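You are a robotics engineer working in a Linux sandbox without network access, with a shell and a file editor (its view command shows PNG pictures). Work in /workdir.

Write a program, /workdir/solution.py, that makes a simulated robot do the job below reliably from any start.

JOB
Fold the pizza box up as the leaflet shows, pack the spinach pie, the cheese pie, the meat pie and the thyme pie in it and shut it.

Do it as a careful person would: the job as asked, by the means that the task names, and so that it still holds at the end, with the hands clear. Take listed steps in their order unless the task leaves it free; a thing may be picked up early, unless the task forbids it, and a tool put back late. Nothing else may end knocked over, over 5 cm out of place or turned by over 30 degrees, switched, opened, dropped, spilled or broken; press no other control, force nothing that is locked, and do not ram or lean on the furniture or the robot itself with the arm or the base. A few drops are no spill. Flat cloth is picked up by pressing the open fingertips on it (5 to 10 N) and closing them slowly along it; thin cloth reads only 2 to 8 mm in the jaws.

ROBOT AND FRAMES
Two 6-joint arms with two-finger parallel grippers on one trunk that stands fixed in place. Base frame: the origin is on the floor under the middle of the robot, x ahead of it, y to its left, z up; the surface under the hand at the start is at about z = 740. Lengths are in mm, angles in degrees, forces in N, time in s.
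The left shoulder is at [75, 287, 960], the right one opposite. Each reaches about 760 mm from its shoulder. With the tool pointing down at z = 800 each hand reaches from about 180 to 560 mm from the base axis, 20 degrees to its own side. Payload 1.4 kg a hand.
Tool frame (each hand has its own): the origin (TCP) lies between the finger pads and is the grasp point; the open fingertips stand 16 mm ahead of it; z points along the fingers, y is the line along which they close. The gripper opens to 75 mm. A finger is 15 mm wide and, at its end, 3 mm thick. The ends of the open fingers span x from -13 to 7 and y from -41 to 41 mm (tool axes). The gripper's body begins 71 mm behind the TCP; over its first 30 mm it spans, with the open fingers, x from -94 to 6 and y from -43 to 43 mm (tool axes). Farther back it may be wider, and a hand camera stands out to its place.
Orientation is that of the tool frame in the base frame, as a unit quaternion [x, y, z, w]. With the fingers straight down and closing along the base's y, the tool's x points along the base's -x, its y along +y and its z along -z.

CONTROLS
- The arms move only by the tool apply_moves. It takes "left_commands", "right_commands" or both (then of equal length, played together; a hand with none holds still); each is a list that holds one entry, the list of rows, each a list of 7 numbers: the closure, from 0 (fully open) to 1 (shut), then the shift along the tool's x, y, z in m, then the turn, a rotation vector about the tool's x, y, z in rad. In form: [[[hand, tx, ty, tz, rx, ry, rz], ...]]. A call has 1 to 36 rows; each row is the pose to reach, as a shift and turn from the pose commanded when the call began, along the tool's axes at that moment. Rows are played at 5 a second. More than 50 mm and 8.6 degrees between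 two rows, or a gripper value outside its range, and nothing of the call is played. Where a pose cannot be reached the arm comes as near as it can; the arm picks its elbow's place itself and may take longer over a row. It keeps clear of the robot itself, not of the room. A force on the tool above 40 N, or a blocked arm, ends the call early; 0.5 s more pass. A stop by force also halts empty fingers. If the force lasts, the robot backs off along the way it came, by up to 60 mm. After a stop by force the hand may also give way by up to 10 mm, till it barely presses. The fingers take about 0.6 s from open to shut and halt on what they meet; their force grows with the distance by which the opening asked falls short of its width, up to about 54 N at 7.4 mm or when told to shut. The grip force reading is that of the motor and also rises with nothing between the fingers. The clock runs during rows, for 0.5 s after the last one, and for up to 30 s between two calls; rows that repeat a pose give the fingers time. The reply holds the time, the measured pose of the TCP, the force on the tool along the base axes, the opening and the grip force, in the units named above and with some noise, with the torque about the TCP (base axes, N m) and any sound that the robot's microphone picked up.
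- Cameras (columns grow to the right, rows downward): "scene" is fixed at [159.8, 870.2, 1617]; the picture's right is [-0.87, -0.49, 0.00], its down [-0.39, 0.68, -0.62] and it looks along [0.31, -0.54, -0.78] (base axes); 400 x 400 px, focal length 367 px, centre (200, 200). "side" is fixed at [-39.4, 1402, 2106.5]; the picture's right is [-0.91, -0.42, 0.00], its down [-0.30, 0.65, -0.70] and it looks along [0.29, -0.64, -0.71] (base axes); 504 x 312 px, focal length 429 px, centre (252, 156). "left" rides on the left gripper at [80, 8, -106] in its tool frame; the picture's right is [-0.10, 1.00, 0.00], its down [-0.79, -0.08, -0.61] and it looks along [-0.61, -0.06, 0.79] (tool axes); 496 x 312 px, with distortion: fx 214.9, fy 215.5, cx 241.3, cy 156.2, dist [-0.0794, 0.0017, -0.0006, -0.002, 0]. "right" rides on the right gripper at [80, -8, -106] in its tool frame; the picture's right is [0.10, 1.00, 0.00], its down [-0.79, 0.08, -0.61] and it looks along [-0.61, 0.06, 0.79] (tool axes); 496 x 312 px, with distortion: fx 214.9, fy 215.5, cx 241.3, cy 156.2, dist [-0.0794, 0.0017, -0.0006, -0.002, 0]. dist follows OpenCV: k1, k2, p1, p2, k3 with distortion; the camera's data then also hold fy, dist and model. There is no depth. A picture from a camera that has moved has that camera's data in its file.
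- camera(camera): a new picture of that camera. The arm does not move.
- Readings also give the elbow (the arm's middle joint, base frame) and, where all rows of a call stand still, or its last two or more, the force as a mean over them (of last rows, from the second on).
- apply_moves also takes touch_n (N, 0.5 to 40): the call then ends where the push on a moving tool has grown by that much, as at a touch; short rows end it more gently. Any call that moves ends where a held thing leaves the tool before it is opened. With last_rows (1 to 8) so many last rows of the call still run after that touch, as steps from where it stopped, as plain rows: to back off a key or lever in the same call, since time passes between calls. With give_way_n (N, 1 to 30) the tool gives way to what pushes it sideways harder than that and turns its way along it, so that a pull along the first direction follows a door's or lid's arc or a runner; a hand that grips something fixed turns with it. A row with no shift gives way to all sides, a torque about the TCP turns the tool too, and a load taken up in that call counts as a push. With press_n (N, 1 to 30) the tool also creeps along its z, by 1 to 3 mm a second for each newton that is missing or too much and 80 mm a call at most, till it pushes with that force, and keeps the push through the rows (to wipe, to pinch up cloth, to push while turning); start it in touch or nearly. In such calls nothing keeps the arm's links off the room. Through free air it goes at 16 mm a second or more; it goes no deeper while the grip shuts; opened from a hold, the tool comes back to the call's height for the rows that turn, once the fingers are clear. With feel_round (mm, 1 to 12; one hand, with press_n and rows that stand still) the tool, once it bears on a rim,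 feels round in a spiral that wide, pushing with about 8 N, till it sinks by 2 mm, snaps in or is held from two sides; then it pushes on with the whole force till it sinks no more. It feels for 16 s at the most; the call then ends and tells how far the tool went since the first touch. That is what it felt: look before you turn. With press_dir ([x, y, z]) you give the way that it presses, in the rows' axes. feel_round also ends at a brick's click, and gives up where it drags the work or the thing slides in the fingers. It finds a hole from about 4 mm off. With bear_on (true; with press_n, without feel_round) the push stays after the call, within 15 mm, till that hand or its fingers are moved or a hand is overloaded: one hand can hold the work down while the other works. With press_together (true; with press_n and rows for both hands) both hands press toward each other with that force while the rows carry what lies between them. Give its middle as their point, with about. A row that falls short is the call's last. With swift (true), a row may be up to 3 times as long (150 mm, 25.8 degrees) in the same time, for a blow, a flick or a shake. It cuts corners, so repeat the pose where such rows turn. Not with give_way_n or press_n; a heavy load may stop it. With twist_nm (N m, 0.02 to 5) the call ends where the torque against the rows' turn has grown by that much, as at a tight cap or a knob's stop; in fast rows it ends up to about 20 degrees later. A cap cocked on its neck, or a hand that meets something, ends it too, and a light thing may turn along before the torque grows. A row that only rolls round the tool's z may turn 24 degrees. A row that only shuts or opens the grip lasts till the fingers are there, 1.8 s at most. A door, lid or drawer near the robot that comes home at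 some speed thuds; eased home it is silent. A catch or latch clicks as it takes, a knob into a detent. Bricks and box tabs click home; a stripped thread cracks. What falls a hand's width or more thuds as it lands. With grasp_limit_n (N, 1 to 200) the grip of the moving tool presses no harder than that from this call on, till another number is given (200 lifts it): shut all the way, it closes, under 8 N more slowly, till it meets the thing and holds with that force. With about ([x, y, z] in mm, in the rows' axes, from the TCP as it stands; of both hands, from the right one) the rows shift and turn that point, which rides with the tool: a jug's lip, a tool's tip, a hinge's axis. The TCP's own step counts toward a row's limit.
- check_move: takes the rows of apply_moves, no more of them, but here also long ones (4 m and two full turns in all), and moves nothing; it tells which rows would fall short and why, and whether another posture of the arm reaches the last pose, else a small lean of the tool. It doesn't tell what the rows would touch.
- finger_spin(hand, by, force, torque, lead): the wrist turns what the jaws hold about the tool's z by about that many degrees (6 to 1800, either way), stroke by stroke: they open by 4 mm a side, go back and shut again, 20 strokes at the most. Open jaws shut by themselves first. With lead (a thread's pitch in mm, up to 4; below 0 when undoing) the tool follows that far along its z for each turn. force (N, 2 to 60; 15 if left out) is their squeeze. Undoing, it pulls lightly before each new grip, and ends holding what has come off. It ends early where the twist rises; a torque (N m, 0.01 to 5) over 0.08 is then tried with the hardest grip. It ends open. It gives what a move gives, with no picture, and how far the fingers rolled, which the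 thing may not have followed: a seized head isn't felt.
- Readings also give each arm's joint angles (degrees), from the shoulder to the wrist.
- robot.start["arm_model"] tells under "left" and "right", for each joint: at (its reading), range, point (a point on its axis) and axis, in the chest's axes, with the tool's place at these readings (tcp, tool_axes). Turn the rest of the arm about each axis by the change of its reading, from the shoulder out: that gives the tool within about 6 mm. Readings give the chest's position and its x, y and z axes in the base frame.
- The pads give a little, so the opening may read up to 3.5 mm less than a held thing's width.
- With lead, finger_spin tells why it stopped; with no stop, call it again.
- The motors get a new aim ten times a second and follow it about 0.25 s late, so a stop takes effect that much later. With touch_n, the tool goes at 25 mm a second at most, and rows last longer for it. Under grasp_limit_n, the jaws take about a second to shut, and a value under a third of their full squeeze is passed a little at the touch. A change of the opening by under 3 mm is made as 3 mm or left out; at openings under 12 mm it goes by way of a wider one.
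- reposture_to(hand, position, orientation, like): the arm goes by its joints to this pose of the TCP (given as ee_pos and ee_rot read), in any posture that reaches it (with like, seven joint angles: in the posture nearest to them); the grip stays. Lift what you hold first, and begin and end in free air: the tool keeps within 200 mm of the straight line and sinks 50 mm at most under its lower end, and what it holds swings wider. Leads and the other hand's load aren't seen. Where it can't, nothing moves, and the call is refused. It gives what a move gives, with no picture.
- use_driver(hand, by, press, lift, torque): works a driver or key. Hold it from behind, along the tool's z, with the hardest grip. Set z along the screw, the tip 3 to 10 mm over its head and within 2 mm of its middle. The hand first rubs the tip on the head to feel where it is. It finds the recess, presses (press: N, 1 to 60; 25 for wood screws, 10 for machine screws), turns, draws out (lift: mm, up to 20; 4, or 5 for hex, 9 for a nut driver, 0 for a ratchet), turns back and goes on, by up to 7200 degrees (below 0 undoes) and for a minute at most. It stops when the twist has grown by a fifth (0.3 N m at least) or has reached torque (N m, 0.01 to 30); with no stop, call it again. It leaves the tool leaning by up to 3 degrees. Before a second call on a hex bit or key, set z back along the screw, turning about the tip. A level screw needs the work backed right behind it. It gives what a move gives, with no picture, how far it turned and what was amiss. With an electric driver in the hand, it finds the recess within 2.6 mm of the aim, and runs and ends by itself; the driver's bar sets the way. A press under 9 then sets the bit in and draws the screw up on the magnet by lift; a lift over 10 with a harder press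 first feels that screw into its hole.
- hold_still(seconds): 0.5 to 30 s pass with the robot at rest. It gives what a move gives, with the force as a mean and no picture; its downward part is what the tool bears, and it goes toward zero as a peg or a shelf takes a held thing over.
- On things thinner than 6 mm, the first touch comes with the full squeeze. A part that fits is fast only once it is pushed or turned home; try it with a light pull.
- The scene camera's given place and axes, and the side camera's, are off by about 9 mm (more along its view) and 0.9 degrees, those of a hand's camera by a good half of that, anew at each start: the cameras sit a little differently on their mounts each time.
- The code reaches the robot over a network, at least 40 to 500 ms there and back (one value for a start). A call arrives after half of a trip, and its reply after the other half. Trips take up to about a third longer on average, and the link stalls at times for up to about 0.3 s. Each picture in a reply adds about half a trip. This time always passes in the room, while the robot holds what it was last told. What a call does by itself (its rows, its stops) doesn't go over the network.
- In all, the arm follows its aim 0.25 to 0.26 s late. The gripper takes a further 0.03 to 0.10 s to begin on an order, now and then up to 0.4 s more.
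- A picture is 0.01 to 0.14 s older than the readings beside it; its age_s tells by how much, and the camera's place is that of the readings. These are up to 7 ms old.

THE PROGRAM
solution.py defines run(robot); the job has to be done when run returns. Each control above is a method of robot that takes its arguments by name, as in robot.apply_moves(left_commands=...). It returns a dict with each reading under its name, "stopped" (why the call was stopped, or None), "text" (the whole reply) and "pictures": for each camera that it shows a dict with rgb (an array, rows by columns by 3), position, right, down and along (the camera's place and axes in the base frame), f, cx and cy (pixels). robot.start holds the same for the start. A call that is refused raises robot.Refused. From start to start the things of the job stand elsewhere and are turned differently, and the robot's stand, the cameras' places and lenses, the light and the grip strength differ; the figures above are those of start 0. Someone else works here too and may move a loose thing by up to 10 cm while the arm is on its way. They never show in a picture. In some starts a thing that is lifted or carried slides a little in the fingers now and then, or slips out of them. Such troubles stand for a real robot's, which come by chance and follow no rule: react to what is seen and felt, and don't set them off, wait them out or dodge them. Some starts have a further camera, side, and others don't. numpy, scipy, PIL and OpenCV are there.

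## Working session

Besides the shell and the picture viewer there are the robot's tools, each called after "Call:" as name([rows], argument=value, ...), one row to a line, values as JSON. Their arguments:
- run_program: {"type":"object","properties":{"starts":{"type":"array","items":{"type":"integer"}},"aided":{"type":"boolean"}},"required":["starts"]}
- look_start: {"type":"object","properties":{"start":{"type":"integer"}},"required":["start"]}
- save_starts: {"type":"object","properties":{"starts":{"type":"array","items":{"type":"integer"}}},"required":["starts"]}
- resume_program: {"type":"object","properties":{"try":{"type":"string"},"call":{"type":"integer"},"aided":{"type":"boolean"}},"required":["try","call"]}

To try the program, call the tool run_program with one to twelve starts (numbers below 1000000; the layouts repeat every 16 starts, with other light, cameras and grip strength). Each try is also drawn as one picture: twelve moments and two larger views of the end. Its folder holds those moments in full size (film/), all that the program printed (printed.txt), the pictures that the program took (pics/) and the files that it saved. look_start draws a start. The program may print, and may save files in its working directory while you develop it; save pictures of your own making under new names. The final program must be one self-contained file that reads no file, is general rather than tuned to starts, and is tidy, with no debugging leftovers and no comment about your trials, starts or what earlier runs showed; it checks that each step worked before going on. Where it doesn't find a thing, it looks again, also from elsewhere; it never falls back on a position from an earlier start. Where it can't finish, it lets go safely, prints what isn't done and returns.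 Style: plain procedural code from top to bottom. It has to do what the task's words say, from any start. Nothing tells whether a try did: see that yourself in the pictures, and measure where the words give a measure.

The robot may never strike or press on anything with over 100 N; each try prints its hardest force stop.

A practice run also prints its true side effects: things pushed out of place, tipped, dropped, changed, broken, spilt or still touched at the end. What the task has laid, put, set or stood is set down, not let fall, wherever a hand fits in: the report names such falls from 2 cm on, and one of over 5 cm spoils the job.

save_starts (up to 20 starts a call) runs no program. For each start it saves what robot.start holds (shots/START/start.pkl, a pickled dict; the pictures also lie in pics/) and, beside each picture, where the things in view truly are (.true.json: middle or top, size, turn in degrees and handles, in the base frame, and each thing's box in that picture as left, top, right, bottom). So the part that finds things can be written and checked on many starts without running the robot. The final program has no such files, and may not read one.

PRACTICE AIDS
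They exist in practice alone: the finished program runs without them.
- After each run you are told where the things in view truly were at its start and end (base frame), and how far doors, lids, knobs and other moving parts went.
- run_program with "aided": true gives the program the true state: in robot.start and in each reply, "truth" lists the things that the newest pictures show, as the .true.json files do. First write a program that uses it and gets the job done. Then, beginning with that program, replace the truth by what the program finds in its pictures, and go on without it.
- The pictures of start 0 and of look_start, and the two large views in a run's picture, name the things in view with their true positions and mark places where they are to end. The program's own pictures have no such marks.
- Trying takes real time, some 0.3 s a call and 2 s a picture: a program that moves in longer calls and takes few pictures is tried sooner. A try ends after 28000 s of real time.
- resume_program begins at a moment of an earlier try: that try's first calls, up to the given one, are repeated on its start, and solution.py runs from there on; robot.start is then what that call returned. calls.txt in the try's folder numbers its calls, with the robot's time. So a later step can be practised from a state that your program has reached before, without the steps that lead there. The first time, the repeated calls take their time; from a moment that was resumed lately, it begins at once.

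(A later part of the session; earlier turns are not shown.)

View /workdir/v/pies0.png

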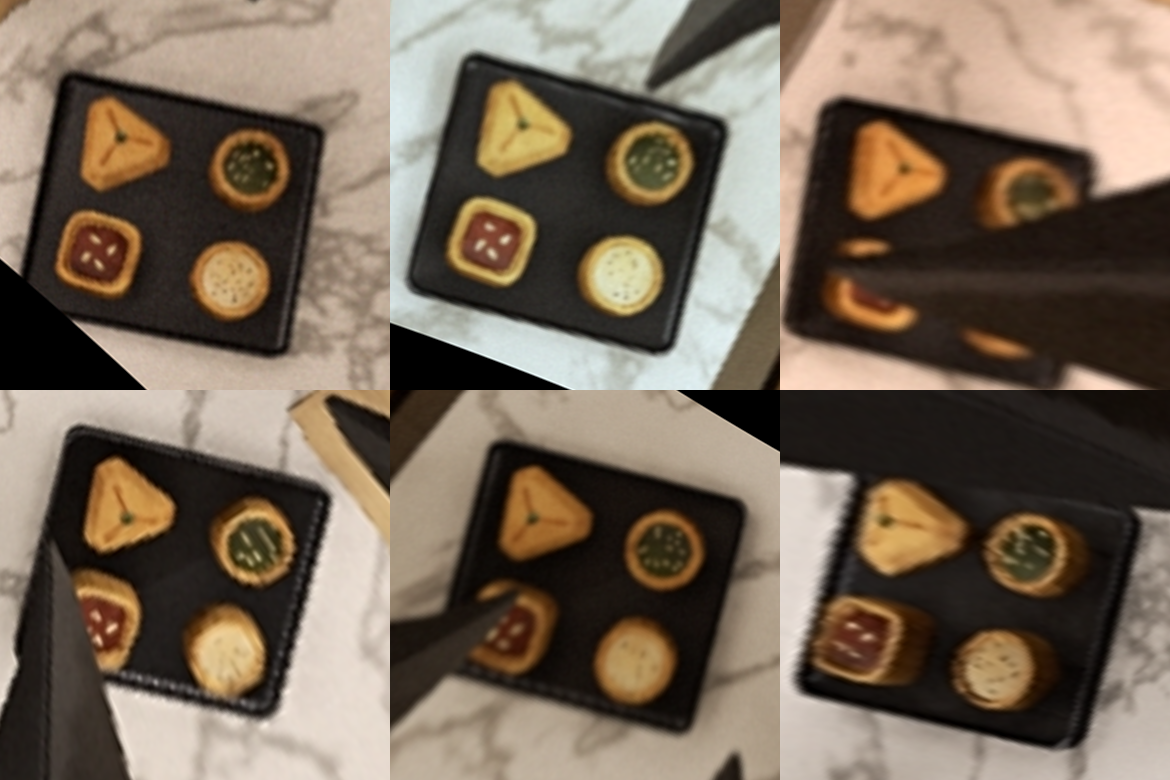

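```bash
cd /workdir && wc -l src/*.py && cat src/00_head.py src/10_arm.py src/20_box.py
```

```text
   55 src/00_head.py
   74 src/10_arm.py
   98 src/20_box.py
  258 src/30_see.py
  249 src/40_move.py
  660 src/50_steps.py
   90 src/80_dev.py
 1484 total
"""Folds a pizza box from its flat blank, packs four pies into it and shuts it."""
import re
from types import SimpleNamespace

import cv2
import numpy as np
from scipy.spatial.transform import Rotation

TABLE = 740.0
HANDS = ("left", "right")
UP = np.array([0.0, 0.0, 1.0])


class Failed(Exception):
    """A step could not be done."""


# ---------------------------------------------------------------- small geometry

def turn(axis, degrees):
    x, y, z = axis
    c, s = np.cos(np.radians(degrees)), np.sin(np.radians(degrees))
    k = 1 - c
    return np.array([[c + x * x * k, x * y * k - z * s, x * z * k + y * s],
                     [y * x * k + z * s, c + y * y * k, y * z * k - x * s],
                     [z * x * k - y * s, z * y * k + x * s, c + z * z * k]])


def from_vector(degrees):
    size = np.linalg.norm(degrees)
    return turn(np.asarray(degrees) / size, size) if size > 1e-9 else np.eye(3)


def to_vector(R):
    return np.degrees(Rotation.from_matrix(R).as_rotvec())


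def unit(v):
    v = np.asarray(v, float)
    return v / (np.linalg.norm(v, axis=-1, keepdims=True) + 1e-12)


def cross(a, b):
    return np.stack([a[..., 1] * b[..., 2] - a[..., 2] * b[..., 1],
                     a[..., 2] * b[..., 0] - a[..., 0] * b[..., 2],
                     a[..., 0] * b[..., 1] - a[..., 1] * b[..., 0]], -1)


def tool_axes(z, y):
    """The tool's axes with the fingers along z, closing as nearly along y as may be."""
    z = unit(z)
    x = unit(cross(np.asarray(y, float), z))
    return np.array([x, cross(z, x), z]).T


# ---------------------------------------------------------------- the arms

JOINTS = [0, 1, 3, 4, 5, 6]
LINK_MASS = np.array([1.2, 0.8, 0.45, 0.4, 0.7])
# How an arm differs from its readings: joint offsets, joint scale, sag per N m,
# place and lean of its foot, place and lean of its camera.
OFFSET, SCALE, SAG, FOOT, MOUNT = slice(0, 6), slice(6, 12), slice(12, 16), slice(16, 22), slice(22, 28)
ARM_MEAN = np.r_[np.zeros(12), 0.0, 0.4, 0.6, 0.3, np.zeros(12)]
ARM_SPREAD = np.r_[[2.0] * 3, [3.0] * 3, [1.0] * 6, 0.2, 0.4, 0.6, 0.6, 9, 7, 4, 1, 1.2, 1, 4, 4, 4, 0.5, 0.5, 0.5]
MID_JOINTS = np.array([0, 20, 90, 60, 90, 0])


def make_arm(start, hand):
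    model = start["arm_model"][hand]
    chest, axes = np.array(start["chest position"]), np.array(start["chest axes"]).T
    return SimpleNamespace(
        at=np.array(model["at"])[JOINTS], range=np.array(model["range"])[JOINTS],
        points=np.array(model["point"])[JOINTS] @ axes.T + chest,
        axes=unit(np.array(model["axis"])[JOINTS] @ axes.T), tcp=axes @ model["tcp"] + chest,
        R=Rotation.from_matrix(axes @ np.array(model["tool_axes"]).T).as_matrix())


def forward(arm, q):
    """The tool's place and axes, and each joint's place and axis, at these joint angles."""
    R, t = np.eye(3), np.zeros(3)
    points, axes = np.empty((6, 3)), np.empty((6, 3))
    for i in range(6):
        points[i], axes[i] = R @ arm.points[i] + t, R @ arm.axes[i]
        R = R @ turn(arm.axes[i], q[i] - arm.at[i])
        t = points[i] - R @ arm.points[i]
    return R @ arm.tcp + t, R @ arm.R, points, axes


def weight_torques(p, R, points, axes):
    centres = np.vstack([(points[1:4] + points[2:5]) / 2, points[5], p + R @ [-40, 0, -80]])
    arms = [LINK_MASS[j - 1:] @ (centres[j - 1:] - points[j]) for j in range(1, 5)]
    return 9.81e-3 * (cross(np.array(arms), -UP) * axes[1:5]).sum(1)


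def true_forward(arm, errors, q):
    """Where the tool truly is when the joints read q."""
    sag = np.r_[0, errors[SAG] * weight_torques(*forward(arm, q)), 0]
    p, R, points, axes = forward(arm, q + errors[OFFSET] + errors[SCALE] * (q - MID_JOINTS) / 100 + sag)
    lean, foot = from_vector(errors[FOOT][3:]), arm.points[0]
    shift = foot + errors[FOOT][:3] - lean @ foot
    return lean @ p + shift, lean @ R, points @ lean.T + shift, axes @ lean.T


def error_effects(arm, errors, q, point):
    """Shift (mm) and turn (degrees) of a point on the tool for a unit of each of the arm's errors."""
    p, R, points, axes = true_forward(arm, errors, q)
    joint = np.vstack([np.radians(cross(axes, point - points)).T, axes.T])
    foot = np.eye(6)
    foot[:3, 3:] = np.radians(cross(np.eye(3), point - arm.points[0])).T
    return np.hstack([joint, joint * (q - MID_JOINTS) / 100, joint[:, 1:5] * weight_torques(p, R, points, axes),
                      foot, np.zeros((6, 6))])


def inverse(arm, errors, p, R, q):
    """Joint readings that bring the tool truly to a pose, and how far they fall short of it."""
    for _ in range(40):
        now, axes_now, points, axes = true_forward(arm, errors, q)
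        miss = np.r_[p - now, 3.5 * to_vector(R @ axes_now.T)]
        if np.linalg.norm(miss) < 0.1:
            break
        J = np.vstack([np.radians(cross(axes, now - points)).T, 3.5 * axes.T])
        step = np.linalg.solve(J.T @ J + 0.005 * np.eye(6), J.T @ miss)
        moved = np.clip(q + step * min(1, 25 / np.abs(step).max()), arm.range[:, 0] + 1, arm.range[:, 1] - 1)
        if np.abs(moved - q).max() < 0.005:
            break
        q = moved
    return q, np.linalg.norm(miss)


# ---------------------------------------------------------------- the blank
# Flat, in mm from the middle of its bottom: u across it, v along it toward the lid.

HALF_CARD = 1.5


def mirrored(points):
    return [(-u, v) for u, v in points[::-1]]


def symmetric(points):
    return points + mirrored(points)


SIDE = [(96.5, -98.3), (149.7, -98.3), (149.7, 98.3), (96.5, 98.3)]
BACK_EAR = [(98.8, 98.3), (147.9, 98.3), (147.9, 137.5), (138.3, 159), (98.8, 159)]
FRONT_EAR = [(u, -v) for u, v in BACK_EAR[::-1]]
WING = [(91.9, 163), (103, 167.6), (116.6, 180.4), (126.6, 195.6), (135, 212.6), (135, 326), (91.9, 341.6)]
INNER = [(36, -213.5), (38, -216.5), (68, -216.5), (70, -213.5), (90.6, -213.5), (93.4, -161.5)]
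# Each panel: what it hangs on, a point of its crease, the crease's axis, its outline.
PANELS = {
    "bottom": (None, None, None, symmetric([(96.5, -101.6), (96.5, 101.6)])),
    "far side": ("bottom", (96.5, 0), (0, -1), SIDE),
    "near side": ("bottom", (-96.5, 0), (0, 1), mirrored(SIDE)),
    "far front ear": ("far side", (123, -98.3), (-1, 0), FRONT_EAR),
    "near front ear": ("near side", (-123, -98.3), (-1, 0), mirrored(FRONT_EAR)),
    "far back ear": ("far side", (123, 98.3), (1, 0), BACK_EAR),
    "near back ear": ("near side", (-123, 98.3), (1, 0), mirrored(BACK_EAR)),
    "front": ("bottom", (0, -101.6), (-1, 0), symmetric([(96, -154.8), (96, -101.6)])),
    "top": ("front", (0, -154.8), (-1, 0), symmetric([(93.4, -161.5), (93.4, -154.8)])),
    "inner": ("top", (0, -161.5), (-1, 0), symmetric(INNER)),
    "back": ("bottom", (0, 101.6), (1, 0), symmetric([(95.5, 101.6), (95.5, 154.6)])),
    "lid": ("back", (0, 154.6), (1, 0), symmetric([(91.9, 154.6), (91.9, 348.2)])),
    "far wing": ("lid", (91.9, 270), (0, -1), WING),
    "near wing": ("lid", (-91.9, 270), (0, 1), mirrored(WING)),
    "flap": ("lid", (0, 348.2), (1, 0), symmetric([(85.7, 348.2), (74.4, 392.5)])),
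}
NAMES = list(PANELS)
OUTLINES = [np.array(panel[3], float) for panel in PANELS.values()]
# The box's state: x, y and heading of its bottom, then the angle of each crease.
CREASE = {name: 2 + k for k, name in enumerate(NAMES) if k}


def hangs_on(name, other):
    return name is not None and (name == other or hangs_on(PANELS[name][0], other))


CARRIES = np.array([[hangs_on(name, other) for other in NAMES[1:]] for name in NAMES], float)


def panel_frames(box):
    """For each panel the turn and shift that take it from the flat blank to its place."""
    R, t = np.empty((len(NAMES), 3, 3)), np.empty((len(NAMES), 3))
    R[0], t[0] = turn(UP, box[2]), (box[0], box[1], TABLE + HALF_CARD)
    for name, index in CREASE.items():
        parent, point, axis, _ = PANELS[name]
        k, j, point = index - 2, NAMES.index(parent), np.array([*point, 0.0])
        R[k] = R[j] @ turn((*axis, 0), box[index])
        t[k] = t[j] + R[j] @ point - R[k] @ point
    return R, t


def placed(frames, panel, local):
    return np.einsum("nij,nj->ni", frames[0][panel], local) + frames[1][panel]


def within(outline, points):
    a, b = outline[:, None], np.roll(outline, -1, 0)[:, None]
    spans = (a[..., 1] > points[:, 1]) != (b[..., 1] > points[:, 1])
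    x = a[..., 0] + (points[:, 1] - a[..., 1]) * (b[..., 0] - a[..., 0]) / (b[..., 1] - a[..., 1] + 1e-12)
    return (spans & (points[:, 0] < x)).sum(0) % 2 == 1


def first_card(frames, eye, points):
    """On each ray from the eye through a point: how far (1 at the point) the first card lies, and which."""
    nearest, which = np.full(len(points), np.inf), np.full(len(points), -1)
    for k, outline in enumerate(OUTLINES):
        origin, rays = (eye - frames[1][k]) @ frames[0][k], (points - eye) @ frames[0][k]
        for face in (-HALF_CARD, HALF_CARD):
            far = (face - origin[2]) / (rays[:, 2] + 1e-12)
            met = (far > 0) & (far < nearest) & within(outline, origin[:2] + far[:, None] * rays[:, :2])
            nearest[met], which[met] = far[met], k
    return nearest, which


def edge_points(spacing):
    rows = []
    for k, outline in enumerate(OUTLINES):
        for a, b in zip(outline, np.roll(outline, -1, 0)):
            count = int(np.linalg.norm(b - a) / spacing)
            rows += [(k, *(a + (b - a) * (i + 0.5) / count), 0, *unit(b - a), 0) for i in range(count)]
    rows = np.array(rows)
    return rows[:, 0].astype(int), rows[:, 1:4], rows[:, 4:7]


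EDGE_PANEL, EDGE_POINT, EDGE_WAY = edge_points(5.0)
```

```bash
cd /workdir && cat src/30_see.py
```

```text
# ---------------------------------------------------------------- seeing
# One estimate with its covariance holds the box, both arms' errors and the fixed cameras' errors.

BOX = slice(0, 17)
PART = {"left": slice(17, 45), "right": slice(45, 73), "scene": slice(73, 79), "side": slice(79, 85)}
FIXED_SPREAD = np.array([8, 8, 8, 0.7, 0.7, 0.7])
PICTURE_SPREAD = np.array([0.6, 0.6, 0.6, 0.15, 0.15, 0.2])
TIP_CORNER = np.array([[6.5, -40.0, 15.0], [6.5, 40.0, 15.0]])


def project(view, points):
    d = (points - view.eye) @ view.R
    x, y = d[..., 0] / np.maximum(d[..., 2], 1), d[..., 1] / np.maximum(d[..., 2], 1)
    k1, k2, p1, p2, k3 = view.dist
    r2 = np.minimum(x * x + y * y, 4)
    radial = 1 + r2 * (k1 + r2 * (k2 + r2 * k3))
    u = x * radial + 2 * p1 * x * y + p2 * (r2 + 2 * x * x)
    v = y * radial + 2 * p2 * x * y + p1 * (r2 + 2 * y * y)
    return np.stack([u, v], -1) * view.focal + view.centre, d[..., 2]


def sample(image, pixels):
    pixels = pixels.astype(np.float32)
    return cv2.remap(image, pixels[..., 0], pixels[..., 1], cv2.INTER_LINEAR,
                     borderMode=cv2.BORDER_CONSTANT, borderValue=(np.nan,) * 3)


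def make_view(job, camera, picture):
    rgb = cv2.GaussianBlur(picture["rgb"].astype(np.float32), (0, 0), 0.6)
    view = SimpleNamespace(
        camera=camera, rgb=rgb, light=rgb.max(2), tan=(rgb[..., 0] - rgb[..., 2]) / (rgb[..., 0] + rgb[..., 2] + 10),
        told_eye=np.array(picture["position"]), dist=picture.get("dist", np.zeros(5)),
        told_R=Rotation.from_matrix(np.array([picture[k] for k in ("right", "down", "along")]).T).as_matrix(),
        focal=np.array([picture["f"], picture.get("fy", picture["f"])]),
        centre=np.array([picture["cx"], picture["cy"]]), q={hand: job.q[hand].copy() for hand in HANDS},
        opening={hand: job.reading[hand + "_opening"] for hand in HANDS})
    aim_view(job, view, job.x)
    return view


def aim_view(job, view, x, jitter=np.zeros(6)):
    """Sets where the camera truly was, given the estimate x."""
    errors = x[PART[view.camera]]
    if view.camera in HANDS:
        arm, q = job.arm[view.camera], view.q[view.camera]
        told_p, told_R = forward(arm, q)[:2]
        view.tool_p, view.tool_R = true_forward(arm, errors, q)[:2]
        view.eye = view.tool_p + view.tool_R @ ((view.told_eye - told_p) @ told_R + errors[MOUNT][:3])
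        view.R = view.tool_R @ from_vector(errors[MOUNT][3:]) @ told_R.T @ view.told_R
    else:
        view.eye, view.R = view.told_eye + errors[:3], from_vector(errors[3:]) @ view.told_R
    view.eye, view.R = view.eye + jitter[:3], from_vector(jitter[3:]) @ view.R


def camera_effects(job, view, x):
    """Shift and turn of the camera for a unit of each number of the estimate."""
    effects = np.zeros((6, len(x)))
    if view.camera in HANDS:
        own = error_effects(job.arm[view.camera], x[PART[view.camera]], view.q[view.camera], view.eye)
        own[:, MOUNT] = np.kron(np.eye(2), view.tool_R)
        effects[:, PART[view.camera]] = own
    else:
        effects[:, PART[view.camera]] = np.eye(6)
    return effects


def pixel_slopes(view, points, normals):
    """Pixels that each point moves along its normal for a mm along each axis."""
    here = project(view, points)[0]
    return np.stack([((project(view, points + 0.1 * step)[0] - here) * normals).sum(1) * 10 for step in np.eye(3)], 1)


def camera_rows(view, points, slopes):
    return -np.hstack([slopes, np.radians(cross(points - view.eye, slopes))])


def box_rows(frames, panel, points, slopes):
    pivots = placed(frames, np.arange(1, len(NAMES)), np.array([(*PANELS[n][1], 0) for n in NAMES[1:]], float))
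    axes = np.einsum("nij,nj->ni", frames[0][1:], np.array([(*PANELS[n][2], 0) for n in NAMES[1:]], float))
    folds = (cross(axes, points[:, None] - pivots) * slopes[:, None]).sum(2) * CARRIES[panel]
    heading = (cross(UP, points - frames[1][0]) * slopes).sum(1)
    return np.c_[slopes[:, :2], np.radians(heading), np.radians(folds)]


def arm_capsules(job, hand, q):
    p, R, points, _ = true_forward(job.arm[hand], job.x[PART[hand]], q)
    tool = np.array([[-44, 0, -200], [-44, 0, -90], [-40, 0, -60], [0, 0, 0], [-20, 0, -100], [85, 0, -105]]) @ R.T + p
    return [(points[0], points[1], 60), (points[1], points[2], 55), (points[2], points[3], 55),
            (points[3], points[4], 55), (tool[0], tool[1], 50), (tool[2], tool[3], 45), (tool[4], tool[5], 20)]


def behind_arms(job, view, points):
    hidden = np.zeros(len(points), bool)
    rays, far = unit(points - view.eye), np.linalg.norm(points - view.eye, axis=1)
    for hand in HANDS:
        for a, b, radius in arm_capsules(job, hand, view.q[hand])[:3 if hand == view.camera else 7]:
            centres = np.linspace(a, b, 8) - view.eye
            along = np.clip(rays @ centres.T, 0, far[:, None])
            hidden |= ((centres ** 2).sum(1) - 2 * along * (rays @ centres.T) + along ** 2 < radius ** 2).any(1)
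    return hidden


def seen_edges(job, view, frames):
    """Points of the box's outline against its background, with their pixels and outward normals."""
    k = EDGE_PANEL
    points = placed(frames, k, EDGE_POINT)
    way = np.einsum("nij,nj->ni", frames[0][k], EDGE_WAY)
    face = frames[0][k][:, :, 2]
    out = unit(cross(points - view.eye, way))
    out *= np.sign((out * cross(way, face)).sum(1))[:, None]
    points = points + HALF_CARD * face * np.sign((out * face).sum(1))[:, None]
    pixels, depth = project(view, points)
    height, width = view.tan.shape
    ok = (depth > 40) & (pixels > 3).all(1) & (pixels < (width - 4, height - 4)).all(1)
    for gap in (1.0, 6.0):
        ok[ok] = np.isinf(first_card(frames, view.eye, points[ok] + gap * out[ok])[0])
    ok[ok] = ~behind_arms(job, view, points[ok])
    k, points, way, out, pixels = k[ok], points[ok], way[ok], out[ok], pixels[ok]
    normals = unit((project(view, points + way)[0] - pixels)[:, ::-1] * (1, -1))
    normals *= np.sign(((project(view, points + out)[0] - pixels) * normals).sum(1))[:, None]
    return k, points, pixels, normals


def find_edges(view, pixels, normals, reach):
    """How far along each normal the card's colour ends, and whether it is seen to."""
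    steps = np.arange(-np.max(reach) - 3, np.max(reach) + 3.01, 0.5)
    line = pixels[:, None] + steps[None, :, None] * normals[:, None]
    tan, light = sample(view.tan, line), sample(view.light, line)
    fall = np.nan_to_num(tan[:, :-12] + tan[:, 2:-10] - tan[:, 12:] - tan[:, 10:-2]) / 2
    fall[~(np.minimum(light[:, :-12], light[:, 12:]) > 65) | (np.abs(steps[6:-6]) > reach[:, None])] = 0
    best, rows = np.argmax(np.minimum(fall, 0.16 + 0.1 * fall) - 0.04 * np.abs(steps[6:-6]) / reach[:, None], 1), np.arange(len(fall))
    part = tan[rows[:, None], best[:, None] + np.arange(13)]
    share = np.clip((part - part[:, -1:]) / (part[:, :1] - part[:, -1:] + 1e-6), 0, 1)
    shift = steps[best] + (share.sum(1) - 0.5) * 0.5
    return np.nan_to_num(shift), (fall[rows, best] > 0.09) & np.isfinite(shift)


def fit_views(job, views, reaches=(24, 24, 16, 10, 6, 4, 3, 3)):
    """Fits the estimate to the box's edges in these views. Gives it, its covariance and the share of edges met."""
    size, extra = len(job.x), 6 * len(views)
    prior = np.r_[job.x, np.zeros(extra)]
    P = np.diag(np.r_[np.zeros(size), np.tile(PICTURE_SPREAD ** 2, len(views))])
    P[:size, :size] = job.P
    known = np.linalg.inv(P)
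    x, fitted = prior.copy(), P
    for reach in reaches:
        frames, blocks = panel_frames(x[BOX]), []
        for i, view in enumerate(views):
            own = slice(size + 6 * i, size + 6 * i + 6)
            aim_view(job, view, x[:size], x[own])
            panel, points, pixels, normals = seen_edges(job, view, frames)
            if not len(panel):
                continue
            slopes = pixel_slopes(view, points, normals)
            J = np.zeros((len(panel), len(x)))
            J[:, own] = camera_rows(view, points, slopes)
            J[:, :size] = J[:, own] @ camera_effects(job, view, x[:size])
            J[:, BOX] = box_rows(frames, panel, points, slopes)
            window = np.clip(3 * np.sqrt(((J @ P) * J).sum(1)), 3, reach)
            shift, found = find_edges(view, pixels, normals, window)
            noise = np.hypot(0.4, 0.5 * np.linalg.norm(slopes, axis=1))
            lit = sample(view.light, pixels[:, None])[:, 0] > 65
            blocks.append((J, shift, found, np.maximum(noise, window / 6), panel, lit))
        if not blocks:
            return job.x, job.P, np.zeros((len(NAMES), 2))
        J, shift, found, noise, panel, lit = (np.concatenate(part) for part in zip(*blocks))
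        step = np.zeros(len(x))
        for _ in range(6):
            weight = found / (noise ** 2 + (shift - J @ step) ** 2 / 2) / 6
            info = known + J.T @ (J * weight[:, None])
            step = np.linalg.solve(info, J.T @ (weight * shift) + known @ (prior - x))
        x, fitted = x + step, np.linalg.inv(info)
    met = found & (np.abs(shift - J @ step) < 2.5 * noise)
    counts = np.c_[np.bincount(panel, met, len(NAMES)), np.bincount(panel, lit | met, len(NAMES))]
    for i, view in enumerate(views):
        aim_view(job, view, x[:size], x[size + 6 * i:size + 6 * i + 6])
    return x[:size], fitted[:size, :size], counts


def measure(job, rows, misses, noise):
    """Takes linear measurements into the estimate."""
    rows = np.atleast_2d(rows)
    gain = job.P @ rows.T @ np.linalg.inv(rows @ job.P @ rows.T + np.diag(np.ones(len(rows)) * noise ** 2))
    job.x = job.x + gain @ np.atleast_1d(misses)
    job.P = job.P - gain @ rows @ job.P
    job.P = (job.P + job.P.T) / 2


def fingertip_pixels(view):
    """The ends of the two open fingers in a hand's picture, or None where they don't stand out."""
    tips = []
    for left, right in ((140, 215), (265, 345)):
        light = cv2.resize(view.light[95:200, left:right], None, fx=4, fy=4, interpolation=cv2.INTER_LINEAR)
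        level, dark = np.percentile(light[:240], 70), np.percentile(light[320:], 25)
        for _ in range(2):
            labels = cv2.connectedComponents((light < min((level + dark) / 2, dark + 60)).astype(np.uint8))[1]
            if not labels[340:].any():
                return None
            finger = labels == np.bincount(labels[340:][labels[340:] > 0]).argmax()
            top = np.nonzero(finger.any(1))[0][0]
            if not 16 <= top < 300 or not 12 < finger[top + 6].sum() < 32 or not 40 < finger[top + 60].sum() < 100:
                return None
            column = np.nonzero(finger[top + 6])[0].mean()
            level = np.median(light[top - 16:top - 8, max(int(column) - 12, 0):int(column) + 12])
        tips.append(((column + 0.5) / 4 - 0.5 + left, top / 4 - 0.5 + 95))
    return np.array(tips) if 100 < tips[1][0] - tips[0][0] < 142 else None


def learn_mount(job, view):
    """Learns from the fingertips in its picture how a hand's camera sits on the hand."""
    tips = fingertip_pixels(view) if view.opening[view.camera] > 74 else None
    if tips is None:
        return False
    aim_view(job, view, job.x)
    points = np.repeat(TIP_CORNER @ view.tool_R.T + view.tool_p, 2, 0)
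    normals = np.tile(np.eye(2), (2, 1))
    rows = np.zeros((4, len(job.x)))
    rows[:, PART[view.camera]][:, MOUNT] = \
        camera_rows(view, points, pixel_slopes(view, points, normals)) @ np.kron(np.eye(2), view.tool_R)
    measure(job, rows, (tips - project(view, points[::2])[0]).ravel(), 0.6)
    return True


def loosen(job, index, spread, value=None):
    """Lets a number of the box's state be less sure, or sets it anew."""
    if value is not None:
        job.x[index] = value
        job.P[index, :] = job.P[:, index] = 0
    job.P[index, index] += spread ** 2


def find_blank(job, view):
    """The flat blank's likeliest x, y and heading in a view, and how well it fits there (1 at best)."""
    cell, corner = 5.0, np.array([-100.0, -600.0])
    grid = np.stack(np.meshgrid(np.arange(220), np.arange(340), indexing="ij"), -1) * cell + corner
    points = np.concatenate([grid, np.full((*grid.shape[:2], 1), TABLE + 3)], -1)
    pixels, depth = project(view, points)
    tan, light = sample(view.tan, pixels), sample(view.light, pixels)
    known = (depth > 50) & (light > 60) & ~behind_arms(job, view, points.reshape(-1, 3)).reshape(depth.shape)
    if known.sum() < 500:
        return np.zeros(3), 0.0
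    pale = np.percentile(tan[known], 15)
    card = np.where(known, np.clip((tan - pale - 0.13) / 0.06, -1, 1), 0).astype(np.float32)
    best = (np.zeros(3), 0.0)
    for heading in np.arange(-60, 61, 2.0):
        shape = np.zeros((181, 181), np.uint8)
        for outline in OUTLINES:
            corners = (outline @ turn(UP, heading)[:2, :2].T / cell + 90)[:, ::-1]
            cv2.fillPoly(shape, [np.round(corners * 16).astype(np.int32)], 1, shift=4)
        rim = cv2.dilate(shape, np.ones((13, 13), np.uint8)) - shape
        pattern = (shape / shape.sum() - rim / rim.sum()).astype(np.float32) / 2
        score = cv2.filter2D(card, -1, pattern, borderType=cv2.BORDER_CONSTANT)
        at = np.unravel_index(score.argmax(), score.shape)
        if score[at] > best[1]:
            best = (np.r_[grid[at], heading], float(score[at]))
    return best
```

```bash
cd /workdir && cat src/40_move.py src/80_dev.py
```

```text
# ---------------------------------------------------------------- moving
# Poses are true ones; the estimate of the arm's errors turns them into commands.

TIP = np.array([2.0, 0.0, 16.0])
STIFFNESS = np.array([160.0, 80.0, 80.0, 12.0, 10.5, 11.0])
TRUNK = (np.array([-150.0, -430.0, 800.0]), np.array([152.0, 430.0, 850.0]))


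def begin(robot):
    start = robot.start
    job = SimpleNamespace(robot=robot, arm={hand: make_arm(start, hand) for hand in HANDS},
                          q={}, aim={}, told={}, grip={}, tray=None)
    job.x = np.r_[np.zeros(17), ARM_MEAN, ARM_MEAN, np.zeros(12)]
    job.P = np.diag(np.r_[30, 30, 4, [0.2] * 14, ARM_SPREAD, ARM_SPREAD, FIXED_SPREAD, FIXED_SPREAD] ** 2)
    note(job, start)
    for hand in HANDS:
        resume(job, hand)
        job.grip[hand] = start[hand + "_opening"]
    return job


def note(job, reply):
    job.reading = reply
    for hand in HANDS:
        q = np.array(reply[hand + "_joint angles"])[JOINTS]
        p, R, points, axes = forward(job.arm[hand], q)
        J = np.radians(cross(axes, p - points)).T
        job.q[hand] = q + J.T @ np.linalg.solve(J @ J.T + 4 * np.eye(3), reply[hand + "_ee_pos"] - p)


def resume(job, hand):
    """Takes the pose that the arm has for the one commanded, as at the start or after a stop."""
    job.aim[hand] = job.q[hand].copy()
    job.told[hand] = forward(job.arm[hand], job.q[hand])[:2]


def pose(job, hand):
    return true_forward(job.arm[hand], job.x[PART[hand]], job.q[hand])[:2]


def aimed_pose(job, hand):
    return true_forward(job.arm[hand], job.x[PART[hand]], job.aim[hand])[:2]


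def opening_of(job, hand):
    return job.reading[hand + "_opening"]


def force_on(job, hand):
    return np.array(job.reading.get(hand + "_mean force", job.reading[hand + "_wrist_force"]))


def solve(job, hand, p, R, q=None):
    """The joint readings for a pose, or None if it is out of reach."""
    q, miss = inverse(job.arm[hand], job.x[PART[hand]], p, R, job.aim[hand] if q is None else q)
    return q if miss < 1 else None


def hand_points(opening):
    """Points on the hand behind its fingertips, in tool axes."""
    points = [(x, y, z) for x in (6, -44, -94) for y in (-43, 0, 43) for z in (-71, -101)]
    points += [(x, side * (opening / 2 + out), -60) for side in (-1, 1) for x, out in ((6, 20), (-35, 15), (-72, 8))]
    points += [(92, y, z) for y in (-22, 22) for z in (-92, -122)] + [(45, 0, -112)]
    points += [(-44 + 40 * np.cos(a), 40 * np.sin(a), z) for a in np.arange(6) * np.pi / 3 for z in (-140, -190)]
    return np.array(points)


def from_block(points, low, high):
    return np.linalg.norm(np.maximum(np.maximum(low - points, points - high), 0), axis=-1).min()


def from_capsule(points, a, b, radius):
    share = np.clip((points - a) @ (b - a) / ((b - a) @ (b - a)), 0, 1)
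    return np.linalg.norm(points - a - share[:, None] * (b - a), axis=1).min() - radius


def from_card(frames, points):
    return min(from_block((points - t) @ R, (*outline.min(0), -HALF_CARD), (*outline.max(0), HALF_CARD))
               for R, t, outline in zip(*frames, OUTLINES))


def clearance(job, hand, q, opening, frames, tips=False):
    """The room (mm) left between a hand and the robot, the table, the tray and the box."""
    p, R, joints, _ = true_forward(job.arm[hand], job.x[PART[hand]], q)
    points = hand_points(opening)
    if tips:
        points = np.vstack([points, [(x, y * opening / 2, z) for x, z in ((2, 16), (-25, -15)) for y in (-1, 1)]])
    points = points @ R.T + p
    other = HANDS[hand == "left"]
    room = [from_block(points, *TRUNK) - 25, from_block(joints[3:5], *TRUNK) - 70, points[:, 2].min() - TABLE - 8,
            from_capsule(points, joints[0] - 70 * UP, joints[1], 70), from_capsule(points, joints[1], joints[2], 55),
            from_card(frames, points) - 6]
    room += [from_capsule(points, a, b, radius + 12) for a, b, radius in arm_capsules(job, other, job.q[other])]
    if job.tray is not None:
        room.append(from_block((points - job.tray[0]) @ job.tray[1], -TRAY_BLOCK, TRAY_BLOCK) - 8)
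    return min(room)


def ease(job, hand, poses):
    """How much room and joint travel is left over a list of (place, axes, opening); below 0 it can't be done."""
    q, least, limits, frames = MID_JOINTS * 1.0, np.inf, job.arm[hand].range, panel_frames(job.x[BOX])
    for p, R, opening in poses:
        q = solve(job, hand, p, R, q)
        if q is None:
            return -np.inf
        travel_left = min((q - limits[:, 0]).min() - 3, (limits[:, 1] - q).min() - 3, (q[2] - 25) / 2)
        least = min(least, 2 * travel_left, clearance(job, hand, q, opening, frames))
        if least < 0:
            break
    return least


def choose(job, hand, styles, poses_of, enough=20):
    """The first of the styles whose poses leave enough room, else the roomiest that can be done, else None."""
    best, most = None, 0
    for style in styles:
        room = ease(job, hand, poses_of(style))
        if room >= enough:
            return style
        if room >= most:
            best, most = style, room
    return best


def downward(job, hand, point, lean, roll):
    """Tool axes with the fingers leaning out from the arm's foot toward a point, rolled about their length."""
    away = point - job.arm[hand].points[0]
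    return turn(UP, np.degrees(np.arctan2(away[1], away[0]))) @ turn((0, 1, 0), -lean) @ turn(UP, roll) \
        @ np.diag([-1.0, 1.0, -1.0])


def play(job, hand, steps, sliding=False, **options):
    """Plays a list of (joint readings, opening) as rows. Gives why it was stopped, or None.
    With sliding, card is meant to slide between the jaws, and the rows go on after a stop for that."""
    steps = list(steps)
    while steps:
        (p0, R0), rows = job.told[hand], []
        for q, opening in steps[:36]:
            p, R = forward(job.arm[hand], q)[:2]
            rows.append([float(np.clip(1 - opening / 75, 0, 1)), *((p - p0) @ R0 / 1000).tolist(),
                         *np.radians(to_vector(R0.T @ R)).tolist()])
            if np.linalg.norm(rows[-1][4:]) > 2.5:
                break
        commands = {hand + "_commands": [rows]}
        verdict = job.robot.check_move(**commands)["text"]
        if "fall short" in verdict:
            raise Failed(verdict)
        reply = job.robot.apply_moves(**commands, **options)
        note(job, reply)
        job.told[hand], job.aim[hand], job.grip[hand] = (p, R), q, opening
        done = len(rows)
        if reply["stopped"]:
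            for each in HANDS:
                resume(job, each)
            row = re.search(r"row (\d+).*left the tool", reply["stopped"])
            if not (sliding and row):
                return reply["stopped"]
            done = min(int(row[1]), done) - 1
            steps[done:done + 1] = [(q, steps[done][1]) for q in joint_steps(job.arm[hand], job.aim[hand], steps[done][0])]
        steps = steps[done:]
    return None


def follow(job, hand, way, speed=10.0, spin=4.0, rest=1, **options):
    """Goes along straight lines through the poses of way, each (place, axes, opening)."""
    q, (p0, R0), steps = job.aim[hand], aimed_pose(job, hand), []
    for p, R, opening in way:
        swing = to_vector(R @ R0.T)
        count = int(max(np.linalg.norm(p - p0) / speed, np.linalg.norm(swing) / spin)) + 1
        for share in np.arange(1, count + 1) / count:
            q = solve(job, hand, p0 + share * (p - p0), from_vector(share * swing) @ R0, q)
            if q is None:
                raise Failed("a pose is out of the %s arm's reach" % hand)
            steps.append((q, opening))
        p0, R0 = p, R
    return play(job, hand, steps + steps[-1:] * rest, **options)


def joint_steps(arm, q0, q):
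    poses = [forward(arm, q0 + share * (q - q0))[:2] for share in np.linspace(0, 1, 11)]
    pace = max(max(np.linalg.norm(b[0] - a[0]) / 38, np.linalg.norm(to_vector(b[1] @ a[1].T)) / 7.5)
               for a, b in zip(poses, poses[1:]))
    count = int(10 * pace) + 1
    return [q0 + (q - q0) * (i + 1) / count for i in range(count)]


def travel(job, hand, p, R, opening):
    """Goes by the joints through free air, as high and as far out as it must."""
    if np.abs(job.aim[hand] - job.q[hand]).max() > 2:
        resume(job, hand)
    q0, q = job.aim[hand], solve(job, hand, p, R, MID_JOINTS * 1.0)
    if q is None:
        raise Failed("a pose is out of the %s arm's reach" % hand)
    frames, wide = panel_frames(job.x[BOX]), max(opening, job.grip[hand])
    needed = min(15, *(clearance(job, hand, end, wide, frames, True) - 3 for end in (q0, q)))
    paths = []
    for rise, out in ((0, 0), (6, 0), (12, 0), (4, 15), (20, 0), (12, 15), (8, 30), (30, 0), (20, 30), (42, 0)):
        lift = np.array([0, 0.6 * out - rise, -out, 0.6 * rise + 0.4 * out, 0, 0])
        stops = np.clip([q0, q0 + lift, q + lift, q] if rise else [q0, q], *(job.arm[hand].range + (1, -1)).T)
        path = [step for a, b in zip(stops, stops[1:]) for step in joint_steps(job.arm[hand], a, b)]
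        paths.append((min(clearance(job, hand, step, wide, frames, True) for step in path), path))
        if paths[-1][0] >= needed:
            break
    room, path = max(paths, key=lambda option: option[0])
    if room < min(needed, 0) - 5:
        raise Failed("the %s hand has no free way" % hand)
    if play(job, hand, [(step, opening) for step in path + path[-1:] * 2]):
        raise Failed("the %s hand was stopped on its way" % hand)


def bearing(job, hand, p, R, force, point):
    """The pose to command so that the soft arm rests at (p, R) and pushes with this force at the point."""
    q = solve(job, hand, p, R)
    if q is None:
        raise Failed("a pose is out of the %s arm's reach" % hand)
    arm, errors = job.arm[hand], job.x[PART[hand]]
    points, axes = true_forward(arm, errors, q)[2:]
    give = np.degrees(cross(axes, point - points) @ force / 1000 / STIFFNESS)
    return true_forward(arm, errors, q + give * min(1, 21 / (np.abs(give).max() + 1e-9)))[:2]


def pressing(job, hand, p, R, newtons, point):
    """As bearing, for a push down that spares the soft wrist as far as friction allows."""
    line = point - (p + R @ (-44, 0, -190))
    slant = line[:2] / -line[2]
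    slant *= min(1, 0.2 / (np.linalg.norm(slant) + 1e-9))
    return bearing(job, hand, p, R, newtons * np.r_[slant, -1], point)


def settle(job, hand, p, R, opening, tries=2, within=1.0):
    """Takes out what the joints' friction leaves between the tool and a pose."""
    for _ in range(tries):
        now, axes = pose(job, hand)
        if np.linalg.norm(now - p) < within and np.linalg.norm(to_vector(R @ axes.T)) < 0.6 * within:
            break
        aim, aim_axes = aimed_pose(job, hand)
        follow(job, hand, [(aim + p - now, R @ axes.T @ aim_axes, opening)])


def nudge(job, hand, step, **options):
    """Shifts the commanded pose slowly, keeping whatever it makes up for."""
    p, R = aimed_pose(job, hand)
    return follow(job, hand, [(p + step, R, job.grip[hand])], speed=4, **options)


def look(job, *cameras):
    return [make_view(job, camera, job.robot.camera(camera=camera)["pictures"][camera]) for camera in cameras]


# ---- development aids
import pickle, os
np.set_printoptions(precision=1,suppress=True,linewidth=220)
TRUE_NAME={'pizza box '+a:b for a,b in {'left side':'near side','right side':'far side','left front ear':'near front ear','right front ear':'far front ear','left back ear':'near back ear','right back ear':'far back ear','front wall':'front','wall top':'top','inner wall':'inner','back wall':'back','lid':'lid','left lid wing':'near wing','right lid wing':'far wing','lid flap':'flap'}.items()}
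SHORT={n:(''.join(w[0] for w in n.split()) if ' ' in n else n) for n in NAMES}
LOG=[]
def true_text(reply,skip0=True):
    T=reply.get('truth') or []
    return ' '.join(f"{SHORT[TRUE_NAME[t['name']]]}={t['now']:.1f}" for t in T if t['name'] in TRUE_NAME and (abs(t['now'])>0.6 or not skip0))+' |'+' '.join(f" {t['centre']} {t['yaw']} tilt {t['tilt']}" for t in T if t['name']=='pizza box')
class Spy:
    def __init__(s,robot): s.r=robot; s.start=robot.start; s.Refused=robot.Refused; s.n=0; s.last=robot.start; s.job=None; s.truth={}
    def __getattr__(s,name):
        def call(**kw):
            o=getattr(s.r,name)(**kw); s.n+=1
            if name=='camera':
                for t in o.get('truth') or []: s.truth[t['name']]=t
                LOG.append(dict(n=s.n,cam=kw['camera'],pic=o['pictures'][kw['camera']],read={k:v for k,v in s.last.items() if k not in('pictures','text')},truth=o.get('truth'),x=None if s.job is None else s.job.x.copy(),P=None if s.job is None else s.job.P.astype(np.float32)))
                s.cam=o
            elif 'left_ee_pos' in o:
                s.last=o
                extra=[l for l in o['text'].split('\n') if l.split(':')[0] not in o or 'sound' in l or 'heard' in l]
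                if o['stopped'] or extra: print('   #%d'%s.n,o['stopped'],extra)
            return o
        return call
def spy_begin(robot,state=None):
    spy=Spy(robot)
    if state is None: job=begin(spy)
    else:
        job=SimpleNamespace(**pickle.load(open(state,'rb'))); job.robot=spy; spy.n=job.n; spy.last=job.reading
    spy.job=job
    return job
def keep(job,tag=''):
    d={k:v for k,v in vars(job).items() if k!='robot'}; d['n']=job.robot.n; d['reading']={k:v for k,v in job.reading.items() if k!='pictures'}
    pickle.dump(d,open(f'state_{job.robot.n}.pkl','wb')); print('== kept',job.robot.n,tag)
def dump(): pickle.dump(LOG,open('log.pkl','wb'))
def to_box(job,p): return (p-[job.x[0],job.x[1],TABLE])@turn(UP,job.x[2])
def tell(job,hand,tag='',cam=None):
    p,R=pose(job,hand); a,Ra=aimed_pose(job,hand); o=job.reading; B=turn(UP,job.x[2])
    g=o[hand+'_opening']/2
    s=f"#{job.robot.n} {tag} tips {to_box(job,p+R@[2,-g,16])} {to_box(job,p+R@[2,g,16])} lag {(p-a)@B} {to_vector(R@Ra.T)@B} F {np.array(o.get(hand+'_mean force',o[hand+'_wrist_force']))@B} op {2*g} {o[hand+'_grip_force']}"
    if cam:
        look(job,cam); s+=' T: '+true_text(job.robot.cam)
    print(s)
def est(job): return str(job.x[:3])+' '+' '.join(f"{SHORT[n]}={job.x[i]:.0f}" for n,i in CREASE.items() if abs(job.x[i])>0.6)


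MOVES=[]
_play=play
def play(job,hand,steps,**o):
    s=_play(job,hand,steps,**o)
    MOVES.append(dict(x=job.x.copy(),n=job.robot.n,hand=hand,aim=steps[-1][0].copy(),q=job.q[hand].copy(),stop=s,read={k:v for k,v in job.reading.items() if k not in('pictures','text','truth')}))
    return s
def dump(): pickle.dump(LOG,open('log.pkl','wb')); pickle.dump(MOVES,open('moves.pkl','wb'))
def truth_of(job,name):
    for cam in('scene','left','right'):
        look(job,cam)
        for t in job.robot.cam.get('truth') or []:
            if TRUE_NAME.get(t['name'])==name: return t['now']
    return np.nan
def DEBUG(job,site,tag):
    h=site.hand; o=opening_of(job,h); p,R=pose(job,h)
    ui=(p+R@(TIP-(0,site.side*o/2,0))-site.crease)@site.out
    print(f"  #{job.robot.n} {SHORT[site.name]} {tag} tilt {np.degrees(np.arcsin(R[2,1]*site.side)):.0f}/{site.tilt} ui {ui:.0f} op {o:.1f}/{job.reading[h+'_grip_force']:.0f} F {force_on(job,h)@site.out:.0f},{force_on(job,h)[2]:.0f} x{site.extra:.2f} true {truth_of(job,site.name):.0f}",end='')
def AFTER(job,name):
    t=truth_of(job,name); print(f' -> est {job.x[CREASE[name]]:.0f} true {t:.0f} at {job.x[:3]}')
    if abs(t-job.x[CREASE[name]])>12: print('CHEAT'); loosen(job,CREASE[name],2,t); unsettle(job,8,3); observe(job,'left','scene')
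def cheat(job,cams=('scene','left')):
    for cam in cams:
        look(job,cam)
        for t in job.robot.cam.get('truth') or []:
            if t['name'] in TRUE_NAME: loosen(job,CREASE[TRUE_NAME[t['name']]],1,t['now'])
def all_truth(job,cams=('scene','left')):
    T={}
    for cam in cams:
        look(job,cam)
        for t in job.robot.cam.get('truth') or []: T[t['name']]=t
    return true_text({'truth':list(T.values())})
def TELL(job,tag,hand=None):
    if hand: tell(job,hand,tag); print('     T:',' '.join(w for w in all_truth(job,('scene',hand)).split('|')[0].split() if not getattr(job,'only',None) or w.split('=')[0] in job.only))
    else: print(f'#{job.robot.n}',tag,'est',est(job),' T:',all_truth(job))
def dev_tray(job):
    look(job,'scene'); P=np.array([t['centre'] for n,t in {**{t['name']:t for t in job.robot.start.get('truth') or []},**job.robot.truth}.items() if n.endswith(' pie')])
    c=P.mean(0); z=(((P-c)[:,:2]@[1,1j])**4).sum(); job.tray=(np.r_[c[:2],TABLE],turn(UP,np.degrees(np.angle(-z))/4)); print('tray',len(P),c)
def resumed(robot):
    import glob
    for f in sorted(glob.glob('/workdir/runs/*/state_*.pkl'))[::-1][:400]:
        r=pickle.load(open(f,'rb'))['reading']
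        if abs(r['time']-robot.start['time'])<3 and np.abs(np.array(r['left_ee_pos'])-robot.start['left_ee_pos']).max()<1.5 and np.abs(np.array(r['right_ee_pos'])-robot.start['right_ee_pos']).max()<1.5:
            print('state',f); return spy_begin(robot,f)
    raise Exception('no state')
```

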